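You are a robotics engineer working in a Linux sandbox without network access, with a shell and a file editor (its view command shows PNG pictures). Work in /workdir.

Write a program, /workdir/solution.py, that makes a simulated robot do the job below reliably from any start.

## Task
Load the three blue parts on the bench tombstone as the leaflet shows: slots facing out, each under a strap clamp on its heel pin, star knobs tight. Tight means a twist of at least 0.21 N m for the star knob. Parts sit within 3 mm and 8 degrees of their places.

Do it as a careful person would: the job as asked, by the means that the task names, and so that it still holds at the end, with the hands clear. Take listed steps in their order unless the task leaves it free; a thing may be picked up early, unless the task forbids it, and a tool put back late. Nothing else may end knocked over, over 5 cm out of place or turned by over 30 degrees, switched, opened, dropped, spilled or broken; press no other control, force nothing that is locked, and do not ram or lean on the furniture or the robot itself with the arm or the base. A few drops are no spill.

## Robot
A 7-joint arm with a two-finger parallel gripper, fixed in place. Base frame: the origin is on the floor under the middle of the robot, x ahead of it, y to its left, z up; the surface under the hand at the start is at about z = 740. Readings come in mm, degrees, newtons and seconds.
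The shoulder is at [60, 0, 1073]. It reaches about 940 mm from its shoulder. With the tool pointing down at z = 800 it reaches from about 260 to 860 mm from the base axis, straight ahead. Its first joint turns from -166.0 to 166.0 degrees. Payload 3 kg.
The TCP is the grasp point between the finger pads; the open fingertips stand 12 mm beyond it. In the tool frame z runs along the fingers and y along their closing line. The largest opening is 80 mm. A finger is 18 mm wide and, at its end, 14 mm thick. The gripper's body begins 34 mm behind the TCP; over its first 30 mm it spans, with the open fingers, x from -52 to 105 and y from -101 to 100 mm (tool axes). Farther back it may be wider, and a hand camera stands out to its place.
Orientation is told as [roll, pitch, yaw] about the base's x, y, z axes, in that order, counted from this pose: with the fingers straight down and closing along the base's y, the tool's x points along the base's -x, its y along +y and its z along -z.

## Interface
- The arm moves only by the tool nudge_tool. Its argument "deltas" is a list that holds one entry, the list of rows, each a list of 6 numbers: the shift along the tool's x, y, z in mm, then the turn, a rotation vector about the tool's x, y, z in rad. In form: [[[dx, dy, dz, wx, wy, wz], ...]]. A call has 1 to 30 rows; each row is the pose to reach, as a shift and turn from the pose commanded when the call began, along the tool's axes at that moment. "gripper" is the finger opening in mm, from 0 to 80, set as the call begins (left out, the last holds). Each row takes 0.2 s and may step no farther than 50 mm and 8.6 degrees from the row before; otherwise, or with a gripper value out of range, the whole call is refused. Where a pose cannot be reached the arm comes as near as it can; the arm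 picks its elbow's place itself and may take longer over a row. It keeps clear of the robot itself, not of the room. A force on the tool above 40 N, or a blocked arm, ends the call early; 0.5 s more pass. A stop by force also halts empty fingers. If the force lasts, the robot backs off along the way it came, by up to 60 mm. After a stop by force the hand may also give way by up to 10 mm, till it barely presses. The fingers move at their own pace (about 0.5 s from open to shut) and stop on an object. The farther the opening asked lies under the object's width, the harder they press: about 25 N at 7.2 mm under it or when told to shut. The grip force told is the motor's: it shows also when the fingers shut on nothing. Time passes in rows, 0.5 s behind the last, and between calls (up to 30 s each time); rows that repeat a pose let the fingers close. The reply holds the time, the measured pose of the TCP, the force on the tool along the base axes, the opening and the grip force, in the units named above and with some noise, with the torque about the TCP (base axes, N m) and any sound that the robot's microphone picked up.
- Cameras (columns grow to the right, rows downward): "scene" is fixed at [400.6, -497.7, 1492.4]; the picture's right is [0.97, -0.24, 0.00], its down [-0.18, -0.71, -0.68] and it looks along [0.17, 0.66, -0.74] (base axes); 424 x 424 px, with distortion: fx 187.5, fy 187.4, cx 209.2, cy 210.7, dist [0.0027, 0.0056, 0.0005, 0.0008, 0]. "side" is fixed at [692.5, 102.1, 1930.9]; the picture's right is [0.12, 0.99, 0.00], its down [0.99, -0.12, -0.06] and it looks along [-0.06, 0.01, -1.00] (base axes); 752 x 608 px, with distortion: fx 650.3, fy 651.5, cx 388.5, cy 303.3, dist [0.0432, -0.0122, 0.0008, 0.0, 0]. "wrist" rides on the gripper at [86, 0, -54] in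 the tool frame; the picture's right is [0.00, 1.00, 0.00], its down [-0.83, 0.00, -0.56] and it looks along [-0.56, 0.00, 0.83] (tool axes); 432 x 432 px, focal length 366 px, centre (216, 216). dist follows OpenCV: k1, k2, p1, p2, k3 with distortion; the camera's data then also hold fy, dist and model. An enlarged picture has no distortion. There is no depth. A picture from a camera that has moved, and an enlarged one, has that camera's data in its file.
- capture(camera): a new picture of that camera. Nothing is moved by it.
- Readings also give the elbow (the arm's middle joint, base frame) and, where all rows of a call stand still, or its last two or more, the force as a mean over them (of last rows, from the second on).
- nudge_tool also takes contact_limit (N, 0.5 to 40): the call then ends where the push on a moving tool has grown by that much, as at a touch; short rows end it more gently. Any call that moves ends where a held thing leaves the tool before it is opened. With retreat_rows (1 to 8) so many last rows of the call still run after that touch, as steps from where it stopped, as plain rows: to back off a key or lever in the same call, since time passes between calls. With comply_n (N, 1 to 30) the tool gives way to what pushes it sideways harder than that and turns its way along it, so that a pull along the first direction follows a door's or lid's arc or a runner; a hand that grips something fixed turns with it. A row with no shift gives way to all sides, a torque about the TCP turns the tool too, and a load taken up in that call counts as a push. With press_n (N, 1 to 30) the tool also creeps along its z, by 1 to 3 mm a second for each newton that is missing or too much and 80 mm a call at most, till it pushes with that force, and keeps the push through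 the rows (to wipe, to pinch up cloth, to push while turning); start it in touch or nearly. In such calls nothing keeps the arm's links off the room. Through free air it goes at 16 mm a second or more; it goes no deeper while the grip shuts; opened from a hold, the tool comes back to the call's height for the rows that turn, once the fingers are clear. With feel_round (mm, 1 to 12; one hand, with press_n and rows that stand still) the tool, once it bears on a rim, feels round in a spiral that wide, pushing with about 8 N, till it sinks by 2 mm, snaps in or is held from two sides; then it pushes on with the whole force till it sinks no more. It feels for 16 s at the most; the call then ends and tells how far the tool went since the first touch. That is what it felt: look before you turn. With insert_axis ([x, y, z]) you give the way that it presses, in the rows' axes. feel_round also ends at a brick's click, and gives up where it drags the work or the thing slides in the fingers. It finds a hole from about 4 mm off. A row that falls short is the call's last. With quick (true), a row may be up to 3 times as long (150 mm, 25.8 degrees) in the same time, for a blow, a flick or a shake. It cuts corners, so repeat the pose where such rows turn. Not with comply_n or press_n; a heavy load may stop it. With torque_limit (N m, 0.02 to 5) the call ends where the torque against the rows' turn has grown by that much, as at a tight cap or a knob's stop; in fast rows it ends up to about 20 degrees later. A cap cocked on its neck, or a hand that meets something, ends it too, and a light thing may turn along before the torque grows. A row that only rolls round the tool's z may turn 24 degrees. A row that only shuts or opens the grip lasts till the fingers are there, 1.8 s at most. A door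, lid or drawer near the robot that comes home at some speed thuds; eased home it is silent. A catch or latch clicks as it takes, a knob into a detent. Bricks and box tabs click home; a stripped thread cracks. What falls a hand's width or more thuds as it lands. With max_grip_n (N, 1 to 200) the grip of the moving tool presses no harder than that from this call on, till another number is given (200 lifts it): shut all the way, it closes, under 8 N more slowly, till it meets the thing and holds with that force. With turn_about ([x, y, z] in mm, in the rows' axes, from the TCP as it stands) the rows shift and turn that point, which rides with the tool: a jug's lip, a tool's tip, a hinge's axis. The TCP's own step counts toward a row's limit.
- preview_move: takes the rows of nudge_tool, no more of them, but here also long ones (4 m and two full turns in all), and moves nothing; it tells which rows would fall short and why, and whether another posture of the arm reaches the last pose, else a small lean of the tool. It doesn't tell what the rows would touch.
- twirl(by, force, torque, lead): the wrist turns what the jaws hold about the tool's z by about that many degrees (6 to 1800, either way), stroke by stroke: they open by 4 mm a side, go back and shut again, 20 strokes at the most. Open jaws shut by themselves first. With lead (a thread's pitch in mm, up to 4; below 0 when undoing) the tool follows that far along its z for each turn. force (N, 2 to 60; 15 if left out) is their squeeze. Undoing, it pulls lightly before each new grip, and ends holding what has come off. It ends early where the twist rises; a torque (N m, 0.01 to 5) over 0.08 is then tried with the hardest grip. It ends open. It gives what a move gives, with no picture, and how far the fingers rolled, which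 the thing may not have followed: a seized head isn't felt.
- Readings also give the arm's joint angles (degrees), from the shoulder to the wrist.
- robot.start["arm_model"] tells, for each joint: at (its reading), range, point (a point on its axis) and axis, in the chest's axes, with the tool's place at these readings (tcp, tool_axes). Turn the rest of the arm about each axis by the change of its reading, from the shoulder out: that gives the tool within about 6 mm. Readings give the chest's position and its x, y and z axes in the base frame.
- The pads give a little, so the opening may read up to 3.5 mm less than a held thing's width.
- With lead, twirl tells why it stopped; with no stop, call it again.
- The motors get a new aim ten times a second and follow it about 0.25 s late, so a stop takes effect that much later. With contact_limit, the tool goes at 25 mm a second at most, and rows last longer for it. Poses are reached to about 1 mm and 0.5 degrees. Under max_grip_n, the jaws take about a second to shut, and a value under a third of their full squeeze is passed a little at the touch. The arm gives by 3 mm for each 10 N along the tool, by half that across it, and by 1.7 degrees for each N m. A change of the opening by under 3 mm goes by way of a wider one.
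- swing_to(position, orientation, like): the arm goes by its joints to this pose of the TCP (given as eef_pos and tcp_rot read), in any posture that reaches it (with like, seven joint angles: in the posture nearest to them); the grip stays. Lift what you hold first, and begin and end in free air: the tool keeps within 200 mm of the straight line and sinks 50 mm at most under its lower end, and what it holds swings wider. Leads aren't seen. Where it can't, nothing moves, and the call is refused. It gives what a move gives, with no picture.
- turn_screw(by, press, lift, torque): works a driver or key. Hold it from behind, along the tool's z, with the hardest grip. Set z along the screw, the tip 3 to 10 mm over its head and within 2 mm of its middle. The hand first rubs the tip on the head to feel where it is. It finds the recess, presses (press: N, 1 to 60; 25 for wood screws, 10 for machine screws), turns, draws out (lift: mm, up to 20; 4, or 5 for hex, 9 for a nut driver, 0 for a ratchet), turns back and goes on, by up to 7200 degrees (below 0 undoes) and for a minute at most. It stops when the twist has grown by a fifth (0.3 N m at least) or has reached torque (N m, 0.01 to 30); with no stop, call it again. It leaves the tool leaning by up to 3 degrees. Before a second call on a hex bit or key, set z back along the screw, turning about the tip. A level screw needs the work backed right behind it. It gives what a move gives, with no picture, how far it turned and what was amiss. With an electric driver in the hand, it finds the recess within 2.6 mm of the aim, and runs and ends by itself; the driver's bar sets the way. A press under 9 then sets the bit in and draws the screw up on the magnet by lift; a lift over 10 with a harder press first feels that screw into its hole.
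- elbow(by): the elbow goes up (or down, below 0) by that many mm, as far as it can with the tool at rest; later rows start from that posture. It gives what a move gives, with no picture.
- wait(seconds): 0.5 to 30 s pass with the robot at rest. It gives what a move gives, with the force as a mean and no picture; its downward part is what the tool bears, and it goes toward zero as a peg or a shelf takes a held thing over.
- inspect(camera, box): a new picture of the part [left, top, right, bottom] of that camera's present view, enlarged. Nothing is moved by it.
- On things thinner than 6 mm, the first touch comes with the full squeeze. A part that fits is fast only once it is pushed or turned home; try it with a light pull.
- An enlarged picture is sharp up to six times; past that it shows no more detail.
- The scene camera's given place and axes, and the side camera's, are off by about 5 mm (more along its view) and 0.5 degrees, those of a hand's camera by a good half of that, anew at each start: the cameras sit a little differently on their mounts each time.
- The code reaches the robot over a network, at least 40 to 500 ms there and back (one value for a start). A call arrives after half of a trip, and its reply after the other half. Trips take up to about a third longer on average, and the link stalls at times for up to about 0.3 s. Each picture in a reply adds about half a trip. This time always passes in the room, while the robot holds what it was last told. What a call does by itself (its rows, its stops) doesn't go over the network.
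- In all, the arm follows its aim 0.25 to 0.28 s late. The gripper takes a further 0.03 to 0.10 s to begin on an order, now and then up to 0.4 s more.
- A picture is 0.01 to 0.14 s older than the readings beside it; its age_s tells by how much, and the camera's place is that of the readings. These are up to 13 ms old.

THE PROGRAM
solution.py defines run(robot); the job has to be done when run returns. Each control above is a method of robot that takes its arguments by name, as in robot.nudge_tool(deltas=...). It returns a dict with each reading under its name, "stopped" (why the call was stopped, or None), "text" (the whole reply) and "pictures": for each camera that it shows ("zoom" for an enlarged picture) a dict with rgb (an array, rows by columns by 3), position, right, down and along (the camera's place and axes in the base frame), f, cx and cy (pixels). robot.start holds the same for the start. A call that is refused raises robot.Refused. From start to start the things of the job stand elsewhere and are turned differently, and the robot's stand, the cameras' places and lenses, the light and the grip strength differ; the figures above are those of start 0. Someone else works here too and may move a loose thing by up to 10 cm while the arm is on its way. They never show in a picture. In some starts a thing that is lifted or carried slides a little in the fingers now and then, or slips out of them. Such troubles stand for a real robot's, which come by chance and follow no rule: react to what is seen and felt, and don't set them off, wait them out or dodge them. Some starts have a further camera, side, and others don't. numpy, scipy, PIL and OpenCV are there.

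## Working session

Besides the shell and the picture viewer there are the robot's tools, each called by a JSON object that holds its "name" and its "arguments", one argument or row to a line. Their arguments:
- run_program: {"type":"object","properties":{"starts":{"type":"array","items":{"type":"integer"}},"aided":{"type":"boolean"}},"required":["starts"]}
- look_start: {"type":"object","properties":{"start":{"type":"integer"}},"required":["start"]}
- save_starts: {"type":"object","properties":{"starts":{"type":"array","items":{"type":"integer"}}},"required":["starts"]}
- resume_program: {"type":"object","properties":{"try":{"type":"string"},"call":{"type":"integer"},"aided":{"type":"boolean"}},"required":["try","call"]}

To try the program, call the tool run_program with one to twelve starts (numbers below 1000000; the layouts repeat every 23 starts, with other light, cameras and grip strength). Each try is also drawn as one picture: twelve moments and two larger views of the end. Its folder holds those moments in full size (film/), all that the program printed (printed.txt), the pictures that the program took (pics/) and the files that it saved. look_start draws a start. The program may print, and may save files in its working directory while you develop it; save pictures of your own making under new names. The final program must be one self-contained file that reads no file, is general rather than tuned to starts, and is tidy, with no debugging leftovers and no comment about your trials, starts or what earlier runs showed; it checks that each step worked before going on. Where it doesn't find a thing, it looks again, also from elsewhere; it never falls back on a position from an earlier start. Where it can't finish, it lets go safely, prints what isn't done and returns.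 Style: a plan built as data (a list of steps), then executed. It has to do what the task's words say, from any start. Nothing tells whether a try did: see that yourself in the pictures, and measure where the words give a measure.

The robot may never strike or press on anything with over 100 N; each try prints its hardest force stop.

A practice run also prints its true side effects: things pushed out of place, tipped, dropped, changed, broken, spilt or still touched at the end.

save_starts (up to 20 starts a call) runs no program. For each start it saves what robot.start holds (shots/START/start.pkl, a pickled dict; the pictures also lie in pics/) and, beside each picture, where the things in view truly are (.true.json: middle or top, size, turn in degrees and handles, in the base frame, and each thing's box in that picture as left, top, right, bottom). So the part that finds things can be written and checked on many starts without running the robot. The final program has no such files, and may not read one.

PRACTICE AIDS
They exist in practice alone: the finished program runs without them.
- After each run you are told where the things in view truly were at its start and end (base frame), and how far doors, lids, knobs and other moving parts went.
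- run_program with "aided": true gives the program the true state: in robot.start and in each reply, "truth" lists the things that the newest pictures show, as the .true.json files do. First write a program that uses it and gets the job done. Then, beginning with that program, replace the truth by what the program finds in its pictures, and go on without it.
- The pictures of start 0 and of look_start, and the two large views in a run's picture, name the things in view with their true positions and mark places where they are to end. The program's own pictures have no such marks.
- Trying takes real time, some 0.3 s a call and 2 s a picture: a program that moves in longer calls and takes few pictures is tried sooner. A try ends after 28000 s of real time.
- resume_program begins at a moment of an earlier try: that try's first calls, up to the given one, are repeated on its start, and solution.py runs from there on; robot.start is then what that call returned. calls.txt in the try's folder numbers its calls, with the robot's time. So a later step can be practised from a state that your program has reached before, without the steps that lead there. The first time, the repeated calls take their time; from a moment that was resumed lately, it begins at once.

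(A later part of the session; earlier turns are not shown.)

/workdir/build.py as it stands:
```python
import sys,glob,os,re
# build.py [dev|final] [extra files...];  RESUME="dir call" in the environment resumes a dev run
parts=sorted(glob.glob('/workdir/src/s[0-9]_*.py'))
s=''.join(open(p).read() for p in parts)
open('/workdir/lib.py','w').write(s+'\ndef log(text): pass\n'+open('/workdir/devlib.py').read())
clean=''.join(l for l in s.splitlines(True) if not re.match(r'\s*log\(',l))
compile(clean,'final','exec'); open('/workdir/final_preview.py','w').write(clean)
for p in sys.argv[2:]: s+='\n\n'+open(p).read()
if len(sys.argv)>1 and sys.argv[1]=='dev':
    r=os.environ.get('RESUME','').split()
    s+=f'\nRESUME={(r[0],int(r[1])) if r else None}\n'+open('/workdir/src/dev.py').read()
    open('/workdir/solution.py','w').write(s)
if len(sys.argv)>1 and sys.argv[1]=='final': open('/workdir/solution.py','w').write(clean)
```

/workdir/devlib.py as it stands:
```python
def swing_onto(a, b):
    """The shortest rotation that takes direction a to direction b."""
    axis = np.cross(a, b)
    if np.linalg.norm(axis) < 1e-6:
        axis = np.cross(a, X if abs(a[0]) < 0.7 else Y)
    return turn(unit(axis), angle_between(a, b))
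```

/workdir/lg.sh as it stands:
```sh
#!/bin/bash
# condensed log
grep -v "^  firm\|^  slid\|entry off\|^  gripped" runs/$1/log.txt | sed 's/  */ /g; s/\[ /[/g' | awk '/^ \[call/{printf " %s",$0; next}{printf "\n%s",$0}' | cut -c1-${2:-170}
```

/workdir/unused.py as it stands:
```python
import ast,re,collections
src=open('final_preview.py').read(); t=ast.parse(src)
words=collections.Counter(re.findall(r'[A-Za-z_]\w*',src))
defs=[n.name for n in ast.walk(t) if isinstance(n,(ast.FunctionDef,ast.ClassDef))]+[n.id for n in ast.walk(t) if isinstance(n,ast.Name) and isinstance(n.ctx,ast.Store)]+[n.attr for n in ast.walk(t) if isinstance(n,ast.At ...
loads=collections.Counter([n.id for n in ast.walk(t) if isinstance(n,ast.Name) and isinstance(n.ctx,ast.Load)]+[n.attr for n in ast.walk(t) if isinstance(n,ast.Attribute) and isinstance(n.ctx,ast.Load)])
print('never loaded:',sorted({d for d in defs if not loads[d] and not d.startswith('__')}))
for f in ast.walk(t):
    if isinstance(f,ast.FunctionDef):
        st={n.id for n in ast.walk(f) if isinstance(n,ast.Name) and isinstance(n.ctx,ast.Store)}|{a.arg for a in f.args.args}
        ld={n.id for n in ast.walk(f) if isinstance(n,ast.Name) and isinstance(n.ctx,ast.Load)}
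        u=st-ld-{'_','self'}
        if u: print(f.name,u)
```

```bash
cd /workdir && ls
```

```text
P0.pkl
ba0.py
ba1.py
base.py
benches.pkl
build.py
devlib.py
ds.py
final_preview.py
ih.py
leaflets.pkl
lg.sh
lib.py
m1.py
m2.py
mont.py
p_probe.py
p_survey.py
pics
rec.py
replay.py
runs
shots
solution.py
src
src_026
src_029
src_031
src_032
src_033
st.py
start0
sub.py
t1.py
t10.py
t11.py
t12.py
t13.py
t14.py
t15.py
t16.py
t17.py
t18.py
t19.py
t2.py
t20.py
t21.py
t22.py
t23.py
t24.py
t25.py
t26.py
t27.py
t28.py
t3.py
t30.py
t31.py
t32.py
t33.py
t34.py
t35.py
t36.py
t37.py
t38.py
t39.py
t4.py
t40.py
t41.py
t42.py
t43.py
t44.py
t45.py
t46.py
t47.py
t48.py
t49.py
t5.py
t50.py
t51.py
t52.py
t53.py
t54.py
t55.py
t56.py
t57.py
t58.py
t59.py
t6.py
t60.py
t7.py
t8.py
t9.py
tools.py
unused.py
v
x1.py
x2.py
x3.py
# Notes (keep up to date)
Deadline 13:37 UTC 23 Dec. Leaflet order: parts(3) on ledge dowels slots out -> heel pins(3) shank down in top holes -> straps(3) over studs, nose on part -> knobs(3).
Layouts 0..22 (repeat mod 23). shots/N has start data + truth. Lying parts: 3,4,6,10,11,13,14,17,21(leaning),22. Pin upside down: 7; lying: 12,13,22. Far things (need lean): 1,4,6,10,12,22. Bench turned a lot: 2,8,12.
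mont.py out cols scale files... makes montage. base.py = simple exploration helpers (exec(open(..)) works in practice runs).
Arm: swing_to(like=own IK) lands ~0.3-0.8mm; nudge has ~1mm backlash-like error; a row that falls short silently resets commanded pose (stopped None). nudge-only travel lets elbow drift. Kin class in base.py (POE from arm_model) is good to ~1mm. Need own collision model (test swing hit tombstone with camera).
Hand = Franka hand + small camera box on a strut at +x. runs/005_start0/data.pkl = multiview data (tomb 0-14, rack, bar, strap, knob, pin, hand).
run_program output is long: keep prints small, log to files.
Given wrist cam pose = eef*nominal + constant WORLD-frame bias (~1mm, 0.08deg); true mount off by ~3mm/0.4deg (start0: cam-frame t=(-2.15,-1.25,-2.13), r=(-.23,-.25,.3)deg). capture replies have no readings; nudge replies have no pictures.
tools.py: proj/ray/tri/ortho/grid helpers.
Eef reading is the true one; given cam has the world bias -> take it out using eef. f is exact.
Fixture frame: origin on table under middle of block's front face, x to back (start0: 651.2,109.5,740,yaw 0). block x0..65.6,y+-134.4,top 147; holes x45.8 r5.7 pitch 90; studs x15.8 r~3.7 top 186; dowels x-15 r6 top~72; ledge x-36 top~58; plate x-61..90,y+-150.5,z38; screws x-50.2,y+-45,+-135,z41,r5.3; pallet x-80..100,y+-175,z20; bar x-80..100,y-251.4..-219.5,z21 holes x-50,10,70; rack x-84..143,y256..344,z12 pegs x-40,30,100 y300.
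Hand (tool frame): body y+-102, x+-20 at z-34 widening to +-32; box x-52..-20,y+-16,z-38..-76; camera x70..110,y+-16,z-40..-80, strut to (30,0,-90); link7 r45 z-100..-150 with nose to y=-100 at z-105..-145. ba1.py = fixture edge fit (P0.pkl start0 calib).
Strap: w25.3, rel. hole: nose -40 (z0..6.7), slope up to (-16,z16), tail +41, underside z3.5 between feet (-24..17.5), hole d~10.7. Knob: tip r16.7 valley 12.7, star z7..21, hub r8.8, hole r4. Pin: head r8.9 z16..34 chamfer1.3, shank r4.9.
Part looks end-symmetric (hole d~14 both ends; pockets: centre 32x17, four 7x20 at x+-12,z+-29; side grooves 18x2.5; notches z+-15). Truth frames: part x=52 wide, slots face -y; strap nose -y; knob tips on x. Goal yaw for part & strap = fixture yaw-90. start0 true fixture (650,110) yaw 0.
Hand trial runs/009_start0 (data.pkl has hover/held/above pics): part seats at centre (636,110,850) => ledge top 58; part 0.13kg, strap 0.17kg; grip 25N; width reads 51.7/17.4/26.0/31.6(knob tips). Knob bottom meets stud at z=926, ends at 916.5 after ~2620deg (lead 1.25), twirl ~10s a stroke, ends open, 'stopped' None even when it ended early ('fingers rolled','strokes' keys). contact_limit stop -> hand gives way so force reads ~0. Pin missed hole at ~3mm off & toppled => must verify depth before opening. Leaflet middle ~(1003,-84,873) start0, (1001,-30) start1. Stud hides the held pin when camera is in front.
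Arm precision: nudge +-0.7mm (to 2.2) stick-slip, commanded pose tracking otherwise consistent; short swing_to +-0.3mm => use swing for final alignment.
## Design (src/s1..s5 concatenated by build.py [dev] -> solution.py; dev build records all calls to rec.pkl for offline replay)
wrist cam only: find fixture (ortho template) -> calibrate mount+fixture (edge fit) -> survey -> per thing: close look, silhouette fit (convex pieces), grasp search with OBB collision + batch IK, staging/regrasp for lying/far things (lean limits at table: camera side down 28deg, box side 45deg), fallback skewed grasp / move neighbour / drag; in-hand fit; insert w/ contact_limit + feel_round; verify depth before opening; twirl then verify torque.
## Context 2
Rack, bar, table (x -380..440, y+-615) ARE fixed in the bench frame; only the leaflet varies (foot x 195..260, yaw +-10). Survey dataset for all 23 layouts: runs/011-015 (ds.py: rundir(n), views(dir), truth(n); benches.pkl = (bench, cam correction)); last 13 views = 5 calib + 8 overhead. Bench fit good to 0.3mm; accept guess if single-view fit share>0.6. Start tool pose varies (z>=1069, rot 0).
```

```bash
cd /workdir && cp -r src src_035 && export OMP_NUM_THREADS=1 OPENBLAS_NUM_THREADS=1 && python3 build.py dev && wc -l solution.py && python3 unused.py; diff -r src src_033 | head -60
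```

```text
2049 solution.py
never loaded: ['_', 'run', 'withdraw']
diff -r src/s6_planner.py src_033/s6_planner.py
49c49
<     off_middle = (Y, 17.8, [(x, 0, z, cost) for x in (-7.5, 7.5) for z, cost in ((27, 0.8), (32, 1.2))], (0,))
---
>     off_middle = (Y, 17.8, [(x, 0, 27, 0.8) for x in (-7.5, 7.5)], (0,))
144c144
<         spots = moved(self.scene.bench, local) * [1, 1, 0] + TABLE_HEIGHT * Z
---
>         spots = moved(self.scene.bench, local)
```

{"name": "run_program", "arguments": {
  "starts": [208,210,211,213,214,215,217,219,220,224,228,229]
}}

```text
start 208: the program ran to its end; ended at 1617 s after 568 calls; force stops 0; side effects: none; picture: runs/036_start208/film.png
truly, at the start (base frame, mm): blue part middle [879.0, 345.0, 792.0], turned 102.0 degrees; heel pin middle [850.0, -321.0, 757.0], turned 117.0 degrees; strap clamp middle [490.0, -83.0, 748.0], turned 6.0 degrees; blue part middle [616.0, 387.0, 804.0], turned -31.0 degrees; heel pin middle [600.0, -103.0, 757.0], turned -148.0 degrees; strap clamp middle [753.0, -315.0, 748.0], turned 7.0 degrees; blue part middle [707.0, 449.0, 804.0], turned 122.0 degrees; heel pin middle [539.0, 29.0, 757.0], turned -158.0 degrees; strap clamp middle [648.0, -216.0, 748.0], turned -116.0 degrees; star knob middle [744.0, -229.0, 750.0], turned -24.0 degrees; star knob middle [816.0, 96.0, 750.0], turned -130.0 degrees; star knob middle [567.0, -346.0, 750.0], turned -49.0 degrees
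truly, at the end (base frame, mm): blue part middle [686.0, 20.0, 850.0], turned 89.0 degrees; heel pin middle [746.0, 20.0, 889.0], turned -65.0 degrees; strap clamp middle [717.0, 200.0, 910.0], turned -90.0 degrees; blue part middle [685.0, 200.0, 850.0], turned -89.0 degrees; heel pin middle [746.0, 200.0, 889.0], turned -140.0 degrees; strap clamp middle [716.0, 110.0, 910.0], turned -90.0 degrees; blue part middle [686.0, 110.0, 850.0], turned -90.0 degrees; heel pin middle [746.0, 110.0, 889.0], turned 105.0 degrees; strap clamp middle [717.0, 20.0, 910.0], turned -90.0 degrees; star knob middle [716.0, 20.0, 928.0], turned 16.0 degrees; star knob middle [716.0, 110.0, 928.0], turned -48.0 degrees; star knob middle [716.0, 200.0, 928.0], turned 71.0 degrees
load blue part at the right station: the arm was stopped on its way (the held thing left the tool; the commanded pose is now the measured one)
The tombstone is loaded and the knobs are tight.

start 210: the program ran to its end; ended at 1383 s after 450 calls; force stops 0; side effects: none; picture: runs/036_start210/film.png
truly, at the start (base frame, mm): blue part middle [666.0, 388.0, 792.0], turned 1.0 degrees; heel pin middle [497.0, -427.0, 757.0], turned -110.0 degrees; strap clamp middle [688.0, -345.0, 748.0], turned 48.0 degrees; blue part middle [650.0, 203.0, 792.0], turned 5.0 degrees; heel pin middle [526.0, -159.0, 757.0], turned 118.0 degrees; strap clamp middle [459.0, -28.0, 748.0], turned 34.0 degrees; blue part middle [478.0, 299.0, 766.0], turned -76.0 degrees; heel pin middle [767.0, 55.0, 757.0], turned -63.0 degrees; strap clamp middle [735.0, -461.0, 748.0], turned 80.0 degrees; star knob middle [782.0, -244.0, 750.0], turned 122.0 degrees; star knob middle [499.0, -224.0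, 750.0], turned 97.0 degrees; star knob middle [611.0, -184.0, 750.0], turned -133.0 degrees
truly, at the end (base frame, mm): blue part middle [635.0, 10.0, 850.0], turned -90.0 degrees; heel pin middle [696.0, 10.0, 889.0], turned -138.0 degrees; strap clamp middle [667.0, 10.0, 910.0], turned -90.0 degrees; blue part middle [635.0, 100.0, 850.0], turned -90.0 degrees; heel pin middle [696.0, 100.0, 889.0], turned -78.0 degrees; strap clamp middle [667.0, 100.0, 910.0], turned -90.0 degrees; blue part middle [635.0, -80.0, 850.0], turned 90.0 degrees; heel pin middle [696.0, -80.0, 889.0], turned -91.0 degrees; strap clamp middle [666.0, -80.0, 910.0], turned -90.0 degrees; star knob middle [666.0, 100.0, 928.0], turned 69.0 degrees; star knob middle [666.0, 10.0, 928.0], turned -103.0 degrees; star knob middle [666.0, -80.0, 928.0], turned -107.0 degrees
The tombstone is loaded and the knobs are tight.

start 211: the program ran to its end; ended at 1449 s after 536 calls; force stops 0; side effects: none; picture: runs/036_start211/film.png
truly, at the start (base frame, mm): blue part middle [753.0, 539.0, 766.0], turned 80.0 degrees; heel pin middle [744.0, -93.0, 757.0], turned -112.0 degrees; strap clamp middle [534.0, 151.0, 748.0], turned -25.0 degrees; blue part middle [514.0, 238.0, 792.0], turned -55.0 degrees; heel pin middle [773.0, -284.0, 757.0], turned 163.0 degrees; strap clamp middle [496.0, 21.0, 748.0], turned 147.0 degrees; blue part middle [828.0, 369.0, 792.0], turned 33.0 degrees; heel pin middle [814.0, 61.0, 757.0], turned 30.0 degrees; strap clamp middle [495.0, -316.0, 748.0], turned -26.0 degrees; star knob middle [814.0, -189.0, 750.0], turned 120.0 degrees; star knob middle [795.0, 1.0, 750.0], turned 51.0 degrees; star knob middle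 [705.0, -160.0, 750.0], turned 52.0 degrees
truly, at the end (base frame, mm): blue part middle [635.0, 20.0, 850.0], turned 90.0 degrees; heel pin middle [696.0, 20.0, 889.0], turned 158.0 degrees; strap clamp middle [667.0, 20.0, 910.0], turned -90.0 degrees; blue part middle [635.0, 110.0, 850.0], turned -91.0 degrees; heel pin middle [696.0, 110.0, 889.0], turned 82.0 degrees; strap clamp middle [667.0, 200.0, 910.0], turned -90.0 degrees; blue part middle [635.0, 200.0, 850.0], turned -90.0 degrees; heel pin middle [696.0, 200.0, 889.0], turned -158.0 degrees; strap clamp middle [667.0, 110.0, 910.0], turned -90.0 degrees; star knob middle [666.0, 110.0, 928.0], turned -107.0 degrees; star knob middle [666.0, 20.0, 928.0], turned -47.0 degrees; star knob middle [666.0, 200.0, 928.0], turned -102.0 degrees
load star knob at the right station: the star knob slipped out
The tombstone is loaded and the knobs are tight.

start 213: the program ran to its end; ended at 1513 s after 506 calls; force stops 0; side effects: none; picture: runs/036_start213/film.png
truly, at the start (base frame, mm): blue part middle [867.0, 374.0, 754.0], turned 108.0 degrees; heel pin middle [513.0, -359.0, 757.0], turned 166.0 degrees; strap clamp middle [634.0, -337.0, 748.0], turned -161.0 degrees; blue part middle [686.0, 445.0, 754.0], turned -1.0 degrees; heel pin middle [813.0, -264.0, 757.0], turned 69.0 degrees; strap clamp middle [523.0, -263.0, 748.0], turned 143.0 degrees; blue part middle [813.0, 61.0, 792.0], turned 168.0 degrees; heel pin middle [585.0, -422.0, 757.0], turned -179.0 degrees; strap clamp middle [421.0, -322.0, 748.0], turned -132.0 degrees; star knob middle [634.0, -530.0, 750.0], turned -27.0 degrees; star knob middle [759.0, -334.0, 750.0], turned -43.0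 degrees; star knob middle [719.0, -422.0, 750.0], turned 51.0 degrees
truly, at the end (base frame, mm): blue part middle [636.0, -80.0, 850.0], turned 90.0 degrees; heel pin middle [696.0, 100.0, 889.0], turned -161.0 degrees; strap clamp middle [667.0, -79.0, 910.0], turned -90.0 degrees; blue part middle [636.0, 100.0, 850.0], turned 90.0 degrees; heel pin middle [696.0, -80.0, 889.0], turned -85.0 degrees; strap clamp middle [667.0, 11.0, 910.0], turned -90.0 degrees; blue part middle [636.0, 10.0, 850.0], turned -90.0 degrees; heel pin middle [696.0, 10.0, 889.0], turned 100.0 degrees; strap clamp middle [668.0, 101.0, 910.0], turned -90.0 degrees; star knob middle [666.0, -80.0, 928.0], turned 75.0 degrees; star knob middle [666.0, 100.0, 928.0], turned -46.0 degrees; star knob middle [666.0, 10.0, 928.0], turned 133.0 degrees
load strap clamp at the right station: the strap clamp is not where it was
The tombstone is loaded and the knobs are tight.

start 214: the program ran to its end; ended at 1722 s after 506 calls; force stops 0; side effects: none; picture: runs/036_start214/film.png
truly, at the start (base frame, mm): blue part middle [680.0, 261.0, 804.0], turned -18.0 degrees; heel pin middle [613.0, -533.0, 757.0], turned 25.0 degrees; strap clamp middle [703.0, -390.0, 748.0], turned 47.0 degrees; blue part middle [518.0, 40.0, 792.0], turned -138.0 degrees; heel pin middle [810.0, -236.0, 757.0], turned -142.0 degrees; strap clamp middle [449.0, -177.0, 748.0], turned 22.0 degrees; blue part middle [805.0, 95.0, 792.0], turned 144.0 degrees; heel pin middle [675.0, -553.0, 757.0], turned -118.0 degrees; strap clamp middle [790.0, -465.0, 748.0], turned -83.0 degrees; star knob middle [539.0, -384.0, 750.0], turned 52.0 degrees; star knob middle [645.0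, -480.0, 750.0], turned -78.0 degrees; star knob middle [802.0, -403.0, 750.0], turned 89.0 degrees
truly, at the end (base frame, mm): blue part middle [636.0, -130.0, 850.0], turned -90.0 degrees; heel pin middle [696.0, -40.0, 889.0], turned 29.0 degrees; strap clamp middle [667.0, -40.0, 910.0], turned -90.0 degrees; blue part middle [636.0, -40.0, 850.0], turned -90.0 degrees; heel pin middle [696.0, -130.0, 889.0], turned -43.0 degrees; strap clamp middle [667.0, 50.0, 910.0], turned -90.0 degrees; blue part middle [635.0, 50.0, 850.0], turned -90.0 degrees; heel pin middle [696.0, 50.0, 889.0], turned 74.0 degrees; strap clamp middle [667.0, -130.0, 910.0], turned -89.0 degrees; star knob middle [666.0, -40.0, 928.0], turned 136.0 degrees; star knob middle [666.0, 50.0, 928.0], turned -106.0 degrees; star knob middle [666.0, -130.0, 928.0], turned -102.0 degrees
load strap clamp at the middle station: the strap clamp is not where it was
The tombstone is loaded and the knobs are tight.

start 215: the program ran to its end; ended at 1476 s after 538 calls; force stops 0; side effects: none; picture: runs/036_start215/film.png
truly, at the start (base frame, mm): blue part middle [727.0, -120.0, 792.0], turned 38.0 degrees; heel pin middle [795.0, -344.0, 757.0], turned -93.0 degrees; strap clamp middle [541.0, -584.0, 748.0], turned 57.0 degrees; blue part middle [862.0, -37.0, 792.0], turned -71.0 degrees; heel pin middle [580.0, -552.0, 757.0], turned -65.0 degrees; strap clamp middle [359.0, -582.0, 748.0], turned 38.0 degrees; blue part middle [730.0, -7.0, 792.0], turned -48.0 degrees; heel pin middle [749.0, -370.0, 757.0], turned 53.0 degrees; strap clamp middle [358.0, -464.0, 748.0], turned 175.0 degrees; star knob middle [682.0, -458.0, 750.0], turned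 94.0 degrees; star knob middle [322.0, -718.0, 750.0], turned 101.0 degrees; star knob middle [336.0, -347.0, 750.0], turned -76.0 degrees
truly, at the end (base frame, mm): blue part middle [598.0, -300.0, 850.0], turned -135.0 degrees; heel pin middle [577.0, -407.0, 889.0], turned -83.0 degrees; strap clamp middle [685.0, -259.0, 910.0], turned -135.0 degrees; blue part middle [662.0, -237.0, 850.0], turned -135.0 degrees; heel pin middle [641.0, -343.0, 889.0], turned 4.0 degrees; strap clamp middle [621.0, -323.0, 910.0], turned -135.0 degrees; blue part middle [534.0, -364.0, 850.0], turned -135.0 degrees; heel pin middle [705.0, -280.0, 889.0], turned 91.0 degrees; strap clamp middle [557.0, -386.0, 910.0], turned -134.0 degrees; star knob middle [556.0, -386.0, 928.0], turned 26.0 degrees; star knob middle [620.0, -322.0, 928.0], turned 150.0 degrees; star knob middle [683.0, -259.0, 928.0], turned 92.0 degrees
clear: the heel pin slipped out
load strap clamp at the middle station: the strap clamp did not come up well
The tombstone is loaded and the knobs are tight.

start 217: the program ran to its end; ended at 1821 s after 642 calls; force stops 0; side effects: none; picture: runs/036_start217/film.png
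truly, at the start (base frame, mm): blue part middle [556.0, 488.0, 792.0], turned 27.0 degrees; heel pin middle [721.0, -169.0, 757.0], turned -30.0 degrees; strap clamp middle [544.0, 92.0, 748.0], turned -170.0 degrees; blue part middle [789.0, 277.0, 792.0], turned 52.0 degrees; heel pin middle [419.0, -197.0, 757.0], turned 93.0 degrees; strap clamp middle [676.0, -271.0, 748.0], turned -61.0 degrees; blue part middle [863.0, 333.0, 766.0], turned 162.0 degrees; heel pin middle [729.0, -84.0, 757.0], turned -113.0 degrees; strap clamp middle [646.0, -437.0, 748.0], turned 95.0 degrees; star knob middle [814.0, 77.0, 750.0], turned 137.0 degrees; star knob middle [841.0, -285.0, 750.0], turned 56.0 degrees; star knob middle [810.0, -58.0, 750.0], turned 43.0 degrees
truly, at the end (base frame, mm): blue part middle [636.0, 110.0, 850.0], turned -90.0 degrees; heel pin middle [696.0, 200.0, 889.0], turned 176.0 degrees; strap clamp middle [666.0, 20.0, 910.0], turned -90.0 degrees; blue part middle [636.0, 200.0, 850.0], turned -90.0 degrees; heel pin middle [696.0, 110.0, 889.0], turned 140.0 degrees; strap clamp middle [666.0, 110.0, 910.0], turned -90.0 degrees; blue part middle [636.0, 20.0, 850.0], turned 90.0 degrees; heel pin middle [696.0, 20.0, 889.0], turned -34.0 degrees; strap clamp middle [666.0, 200.0, 910.0], turned -90.0 degrees; star knob middle [666.0, 200.0, 928.0], turned 18.0 degrees; star knob middle [666.0, 20.0, 928.0], turned -107.0 degrees; star knob middle [666.0, 110.0, 928.0], turned -122.0 degrees
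load blue part at the left station: the blue part did not come up well
load strap clamp at the left station: the strap clamp did not come up well
The tombstone is loaded and the knobs are tight.

start 219: the program ran to its end; ended at 619 s after 321 calls; force stops 0; side effects: ts part1 on the floor; picture: runs/036_start219/film.png
truly, at the start (base frame, mm): blue part middle [663.0, -281.0, 792.0], turned 143.0 degrees; heel pin middle [412.0, -278.0, 749.0], turned 18.0 degrees; strap clamp middle [220.0, -687.0, 748.0], turned 131.0 degrees; blue part middle [565.0, -145.0, 792.0], turned 6.0 degrees; heel pin middle [97.0, -765.0, 757.0], turned -166.0 degrees; strap clamp middle [319.0, -292.0, 748.0], turned 167.0 degrees; blue part middle [811.0, -281.0, 804.0], turned -92.0 degrees; heel pin middle [207.0, -593.0, 757.0], turned 147.0 degrees; strap clamp middle [537.0, -578.0, 748.0], turned 105.0 degrees; star knob middle [329.0, -812.0, 750.0], turned -141.0 degrees; star knob middle [174.0, -767.0, 750.0], turned 127.0 degrees; star knob middle [335.0, -647.0, 750.0], turned -159.0 degrees
truly, at the end (base frame, mm): blue part middle [555.0, -343.0, 850.0], turned -135.0 degrees; heel pin middle [412.0, -278.0, 749.0], turned 18.0 degrees; strap clamp middle [220.0, -687.0, 748.0], turned 131.0 degrees; blue part middle [569.0, 736.0, 14.0], turned 123.0 degrees; heel pin middle [97.0, -765.0, 757.0], turned -166.0 degrees; strap clamp middle [319.0, -292.0, 748.0], turned 167.0 degrees; blue part middle [492.0, -407.0, 850.0], turned -136.0 degrees; heel pin middle [207.0, -593.0, 757.0], turned 147.0 degrees; strap clamp middle [537.0, -578.0, 748.0], turned 105.0 degrees; star knob middle [329.0, -812.0, 750.0], turned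 -141.0 degrees; star knob middle [174.0, -767.0, 750.0], turned 127.0 degrees; star knob middle [335.0, -647.0, 750.0], turned -159.0 degrees
load blue part at the middle station: the arm was stopped on its way (the held thing left the tool; the commanded pose is now the measured one)
load blue part at the right station: no blue part is to be seen
load blue part at the right station: no blue part is to be seen
load blue part at the right station: no blue part is to be seen
Not done: load blue part at the right station; inspect blue part; clear; load heel pin at the middle station; load heel pin at the left station; load heel pin at the right station; inspect heel pin; load strap clamp at the middle station; load strap clamp at the left station; load strap clamp at the right station; inspect strap clamp; load star knob at the middle station; tighten star knob at the middle station; load star knob at the left station; tighten star knob at the left station; load star knob at the right station; tighten star knob at the right station; inspect star knob

start 220: the program ran to its end; ended at 1408 s after 529 calls; force stops 0; side effects: none; picture: runs/036_start220/film.png
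truly, at the start (base frame, mm): blue part middle [535.0, 434.0, 792.0], turned -153.0 degrees; heel pin middle [716.0, -54.0, 757.0], turned -128.0 degrees; strap clamp middle [665.0, -235.0, 748.0], turned -45.0 degrees; blue part middle [576.0, 322.0, 804.0], turned -110.0 degrees; heel pin middle [749.0, 46.0, 749.0], turned 87.0 degrees; strap clamp middle [399.0, -60.0, 748.0], turned -175.0 degrees; blue part middle [814.0, 356.0, 754.0], turned -69.0 degrees; heel pin middle [789.0, -301.0, 757.0], turned -19.0 degrees; strap clamp middle [683.0, -351.0, 748.0], turned -96.0 degrees; star knob middle [560.0, -385.0, 750.0], turned 103.0 degrees; star knob middle [703.0, -425.0, 750.0], turned -137.0 degrees; star knob middle [629.0, -425.0, 750.0], turned 152.0 degrees
truly, at the end (base frame, mm): blue part middle [585.0, 60.0, 850.0], turned -91.0 degrees; heel pin middle [646.0, 150.0, 889.0], turned -140.0 degrees; strap clamp middle [618.0, 60.0, 910.0], turned -90.0 degrees; blue part middle [586.0, 150.0, 850.0], turned -90.0 degrees; heel pin middle [646.0, -30.0, 889.0], turned -147.0 degrees; strap clamp middle [617.0, 150.0, 910.0], turned -90.0 degrees; blue part middle [586.0, -30.0, 850.0], turned -90.0 degrees; heel pin middle [646.0, 60.0, 889.0], turned -27.0 degrees; strap clamp middle [617.0, -30.0, 910.0], turned -90.0 degrees; star knob middle [616.0, 60.0, 928.0], turned -163.0 degrees; star knob middle [616.0, -30.0, 928.0], turned 75.0 degrees; star knob middle [616.0, 150.0, 928.0], turned -162.0 degrees
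load blue part at the right station: the arm was stopped on its way (the held thing left the tool; the commanded pose is now the measured one)
load strap clamp at the middle station: the strap clamp did not come up well
The tombstone is loaded and the knobs are tight.

start 224: the program ran to its end; ended at 1247 s after 445 calls; force stops 0; side effects: none; picture: runs/036_start224/film.png
truly, at the start (base frame, mm): blue part middle [706.0, 250.0, 804.0], turned 54.0 degrees; heel pin middle [636.0, -247.0, 757.0], turned -15.0 degrees; strap clamp middle [706.0, -477.0, 748.0], turned 172.0 degrees; blue part middle [512.0, 131.0, 754.0], turned 130.0 degrees; heel pin middle [764.0, -157.0, 757.0], turned 161.0 degrees; strap clamp middle [505.0, -405.0, 748.0], turned -72.0 degrees; blue part middle [793.0, 121.0, 792.0], turned 91.0 degrees; heel pin middle [615.0, -307.0, 757.0], turned -135.0 degrees; strap clamp middle [811.0, -248.0, 748.0], turned 60.0 degrees; star knob middle [840.0, -63.0, 750.0], turned 74.0 degrees; star knob middle [666.0, -369.0, 750.0], turned 161.0 degrees; star knob middle [528.0, -192.0, 750.0], turned 93.0 degrees
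truly, at the end (base frame, mm): blue part middle [636.0, -40.0, 850.0], turned -90.0 degrees; heel pin middle [696.0, -130.0, 889.0], turned 57.0 degrees; strap clamp middle [667.0, -130.0, 910.0], turned -90.0 degrees; blue part middle [636.0, -130.0, 850.0], turned -90.0 degrees; heel pin middle [696.0, 50.0, 889.0], turned 141.0 degrees; strap clamp middle [668.0, -40.0, 910.0], turned -90.0 degrees; blue part middle [636.0, 50.0, 850.0], turned -90.0 degrees; heel pin middle [696.0, -40.0, 889.0], turned -68.0 degrees; strap clamp middle [666.0, 51.0, 910.0], turned -90.0 degrees; star knob middle [666.0, -130.0, 928.0], turned -164.0 degrees; star knob middle [666.0, 50.0, 928.0], turned -106.0 degrees; star knob middle [666.0, -40.0, 928.0], turned -162.0 degrees
The tombstone is loaded and the knobs are tight.

start 228: the program ran to its end; ended at 1590 s after 556 calls; force stops 0; side effects: none; picture: runs/036_start228/film.png
truly, at the start (base frame, mm): blue part middle [449.0, 446.0, 766.0], turned 18.0 degrees; heel pin middle [772.0, 149.0, 757.0], turned 117.0 degrees; strap clamp middle [652.0, -184.0, 748.0], turned 86.0 degrees; blue part middle [630.0, 361.0, 775.0], turned -162.0 degrees; heel pin middle [508.0, 2.0, 757.0], turned -5.0 degrees; strap clamp middle [449.0, -77.0, 748.0], turned 6.0 degrees; blue part middle [761.0, 398.0, 792.0], turned 93.0 degrees; heel pin middle [602.0, -135.0, 757.0], turned -6.0 degrees; strap clamp middle [628.0, -334.0, 748.0], turned 24.0 degrees; star knob middle [786.0, -52.0, 750.0], turned -180.0 degrees; star knob middle [805.0, -277.0, 750.0], turned -155.0 degrees; star knob middle [746.0, -128.0, 750.0], turned 118.0 degrees
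truly, at the end (base frame, mm): blue part middle [586.0, 250.0, 850.0], turned -90.0 degrees; heel pin middle [646.0, 250.0, 889.0], turned -123.0 degrees; strap clamp middle [618.0, 70.0, 910.0], turned -90.0 degrees; blue part middle [585.0, 70.0, 850.0], turned -90.0 degrees; heel pin middle [646.0, 70.0, 889.0], turned 153.0 degrees; strap clamp middle [616.0, 250.0, 910.0], turned -90.0 degrees; blue part middle [585.0, 160.0, 850.0], turned -90.0 degrees; heel pin middle [646.0, 160.0, 889.0], turned -127.0 degrees; strap clamp middle [617.0, 160.0, 910.0], turned -90.0 degrees; star knob middle [616.0, 250.0, 928.0], turned -43.0 degrees; star knob middle [616.0, 70.0, 928.0], turned -144.0 degrees; star knob middle [616.0, 160.0, 928.0], turned -102.0 degrees
The tombstone is loaded and the knobs are tight.

start 229: the program ran to its end; ended at 1434 s after 504 calls; force stops 0; side effects: none; picture: runs/036_start229/film.png
truly, at the start (base frame, mm): blue part middle [607.0, 419.0, 754.0], turned 155.0 degrees; heel pin middle [447.0, -175.0, 757.0], turned 158.0 degrees; strap clamp middle [346.0, -276.0, 748.0], turned 22.0 degrees; blue part middle [534.0, 373.0, 754.0], turned 0.0 degrees; heel pin middle [484.0, -48.0, 757.0], turned -143.0 degrees; strap clamp middle [453.0, -356.0, 748.0], turned 170.0 degrees; blue part middle [741.0, 130.0, 792.0], turned 131.0 degrees; heel pin middle [476.0, -265.0, 749.0], turned 89.0 degrees; strap clamp middle [617.0, -563.0, 748.0], turned 40.0 degrees; star knob middle [674.0, -370.0, 750.0], turned -121.0 degrees; star knob middle [779.0, -469.0, 750.0], turned -125.0 degrees; star knob middle [504.0, -375.0, 750.0], turned 91.0 degrees
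truly, at the end (base frame, mm): blue part middle [585.0, -130.0, 850.0], turned 90.0 degrees; heel pin middle [646.0, -40.0, 889.0], turned -160.0 degrees; strap clamp middle [616.0, -40.0, 910.0], turned -90.0 degrees; blue part middle [585.0, 50.0, 850.0], turned 90.0 degrees; heel pin middle [646.0, 50.0, 889.0], turned 37.0 degrees; strap clamp middle [617.0, -131.0, 910.0], turned -90.0 degrees; blue part middle [586.0, -40.0, 850.0], turned -90.0 degrees; heel pin middle [646.0, -130.0, 889.0], turned 119.0 degrees; strap clamp middle [618.0, 50.0, 910.0], turned -90.0 degrees; star knob middle [616.0, 50.0, 928.0], turned 76.0 degrees; star knob middle [616.0, -130.0, 928.0], turned -42.0 degrees; star knob middle [616.0, -40.0, 928.0], turned -40.0 degrees
load star knob at the middle station: the star knob is not where it was
The tombstone is loaded and the knobs are tight.
```

```bash
cd /workdir; ./lg.sh 036_start219 200 | head -70
```

```text
survey (0 s)  [call 0]
bench [502.3 -417. 740.5] -45.0 share 0.92 leaflet 0.63
survey part [663 -280 792] 0 | part [811 -280 804] 0 | part [565 -145 792] 0 | pin [412 -277 749] 90 | pin [207 -593 757] 0 | pin [97 -764 757] 0 | lamp [537 -577 748] 0 | lamp [220 -687 748] 0 | lamp
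load blue part at the middle station (42 s)  [call 30]
 blue part at [565.1 -144.7 792. ] cost 0.6 lean 8 grasp [0. 0. 86.]
 confirm 0.87 [-0.2 -0.6 0. ] 0.1
!! load blue part at the middle station: the arm was stopped on its way (the held thing left the tool; the commanded pose is now the measured one)
load blue part at the middle station (112 s)  [call 49]
survey part [662 -281 792] 0 | part [811 -280 804] 0 | pin [412 -278 749] 90 | pin [207 -593 757] 0 | pin [97 -764 757] 0 | lamp [537 -577 748] 0 | lamp [221 -687 748] 0 | lamp [320 -292 748] 0 | knob
survey part [663 -281 792] 0 | part [812 -281 804] 0 | pin [412 -278 749] 90 | pin [207 -593 757] 0 | pin [97 -764 757] 0 | lamp [537 -577 748] 0 | lamp [221 -687 748] 0 | lamp [320 -292 748] 0 | knob
survey part [663 -281 792] 0 | part [812 -281 804] 0 | pin [412 -278 749] 90 | pin [207 -593 757] 0 | pin [97 -764 757] 0 | lamp [537 -577 748] 0 | lamp [220 -687 748] 0 | lamp [319 -292 748] 0 | knob
load blue part at the middle station (204 s)  [call 103]
 blue part at [811.3 -280.1 804. ] cost 0.9 lean 7 grasp [0. 0. 95.]
 confirm 0.92 [-0.3 -0.3 0. ] -0.3
 left 17.8 early 0.0 off [-0.3 0.7 17.8] force [-0.3, 0.1, -1.3]
 felt: left -0.3 off [-3.3 1.5 -0.3] stopped in row 3: it sank and bears again, or is held from two sides; the commanded pose is now the measured one
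load blue part at the left station (270 s)  [call 129]
 blue part at [662.7 -280.3 792. ] cost 1.3 lean 15 grasp [0. 0. 18.]
 confirm 0.87 [-0.1 0.3 0. ] 0.1
 left -0.5 early 0.0 off [-0.3 0.1 -0.5] force [0.5, -0.7, 0.0]
load blue part at the right station (322 s)  [call 156]
!! load blue part at the right station: no blue part is to be seen
load blue part at the right station (322 s)  [call 156]
survey pin [412 -278 749] 90 | pin [207 -593 757] 0 | pin [97 -764 757] 0 | lamp [537 -577 748] 0 | lamp [221 -687 748] 0 | lamp [319 -292 748] 0 | knob [335 -646 751] 0 | knob [174 -767 751] 0 | knob
survey pin [412 -278 749] 90 | pin [207 -592 757] 0 | pin [97 -764 757] 0 | lamp [537 -577 748] 0 | lamp [221 -687 748] 0 | lamp [319 -292 748] 0 | knob [335 -646 751] 0 | knob [174 -767 751] 0 | knob
survey pin [412 -278 749] 90 | pin [207 -592 757] 0 | pin [97 -764 757] 0 | lamp [537 -577 748] 0 | lamp [221 -687 748] 0 | lamp [320 -292 748] 0 | knob [335 -646 751] 0 | knob [174 -767 751] 0 | knob
load blue part at the right station (406 s)  [call 211]
!! load blue part at the right station: no blue part is to be seen
load blue part at the right station (406 s)  [call 211]
survey pin [412 -278 749] 90 | pin [207 -593 757] 0 | pin [97 -765 757] 0 | lamp [537 -578 748] 0 | lamp [220 -688 748] 0 | lamp [320 -292 748] 0 | knob [335 -647 751] 0 | knob [174 -768 750] 0 | knob
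survey pin [412 -278 749] 90 | pin [207 -593 757] 0 | pin [97 -765 757] 0 | lamp [537 -577 748] 0 | lamp [221 -687 748] 0 | lamp [319 -292 748] 0 | knob [336 -646 751] 0 | knob [174 -767 750] 0 | knob
survey pin [412 -278 749] 90 | pin [207 -592 757] 0 | pin [97 -764 757] 0 | lamp [537 -577 748] 0 | lamp [221 -687 748] 0 | lamp [319 -292 748] 0 | knob [335 -646 751] 0 | knob [174 -767 751] 0 | knob
load blue part at the right station (505 s)  [call 264]
!! load blue part at the right station: no blue part is to be seen
load blue part at the right station (505 s)  [call 264]
survey pin [412 -278 749] 90 | pin [207 -593 757] 0 | pin [97 -764 757] 0 | lamp [537 -578 748] 0 | lamp [221 -687 748] 0 | lamp [319 -292 748] 0 | knob [335 -646 751] 0 | knob [174 -767 751] 0 | knob
survey pin [411 -278 749] 90 | pin [207 -592 757] 0 | pin [97 -764 757] 0 | lamp [537 -577 748] 0 | lamp [221 -687 748] 0 | lamp [319 -292 748] 0 | knob [335 -646 751] 0 | knob [174 -767 751] 0 | knob
survey pin [412 -278 749] 90 | pin [207 -592 757] 0 | pin [97 -764 757] 0 | lamp [537 -577 748] 0 | lamp [221 -687 748] 0 | lamp [319 -292 748] 0 | knob [335 -646 751] 0 | knob [174 -767 751] 0 | knob
withdraw (602 s)  [call 318]
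!! Not done: load blue part at the right station; inspect blue part; clear; load heel pin at the middle station; load heel pin at the left station; load heel pin at the right station; inspect heel pin
```

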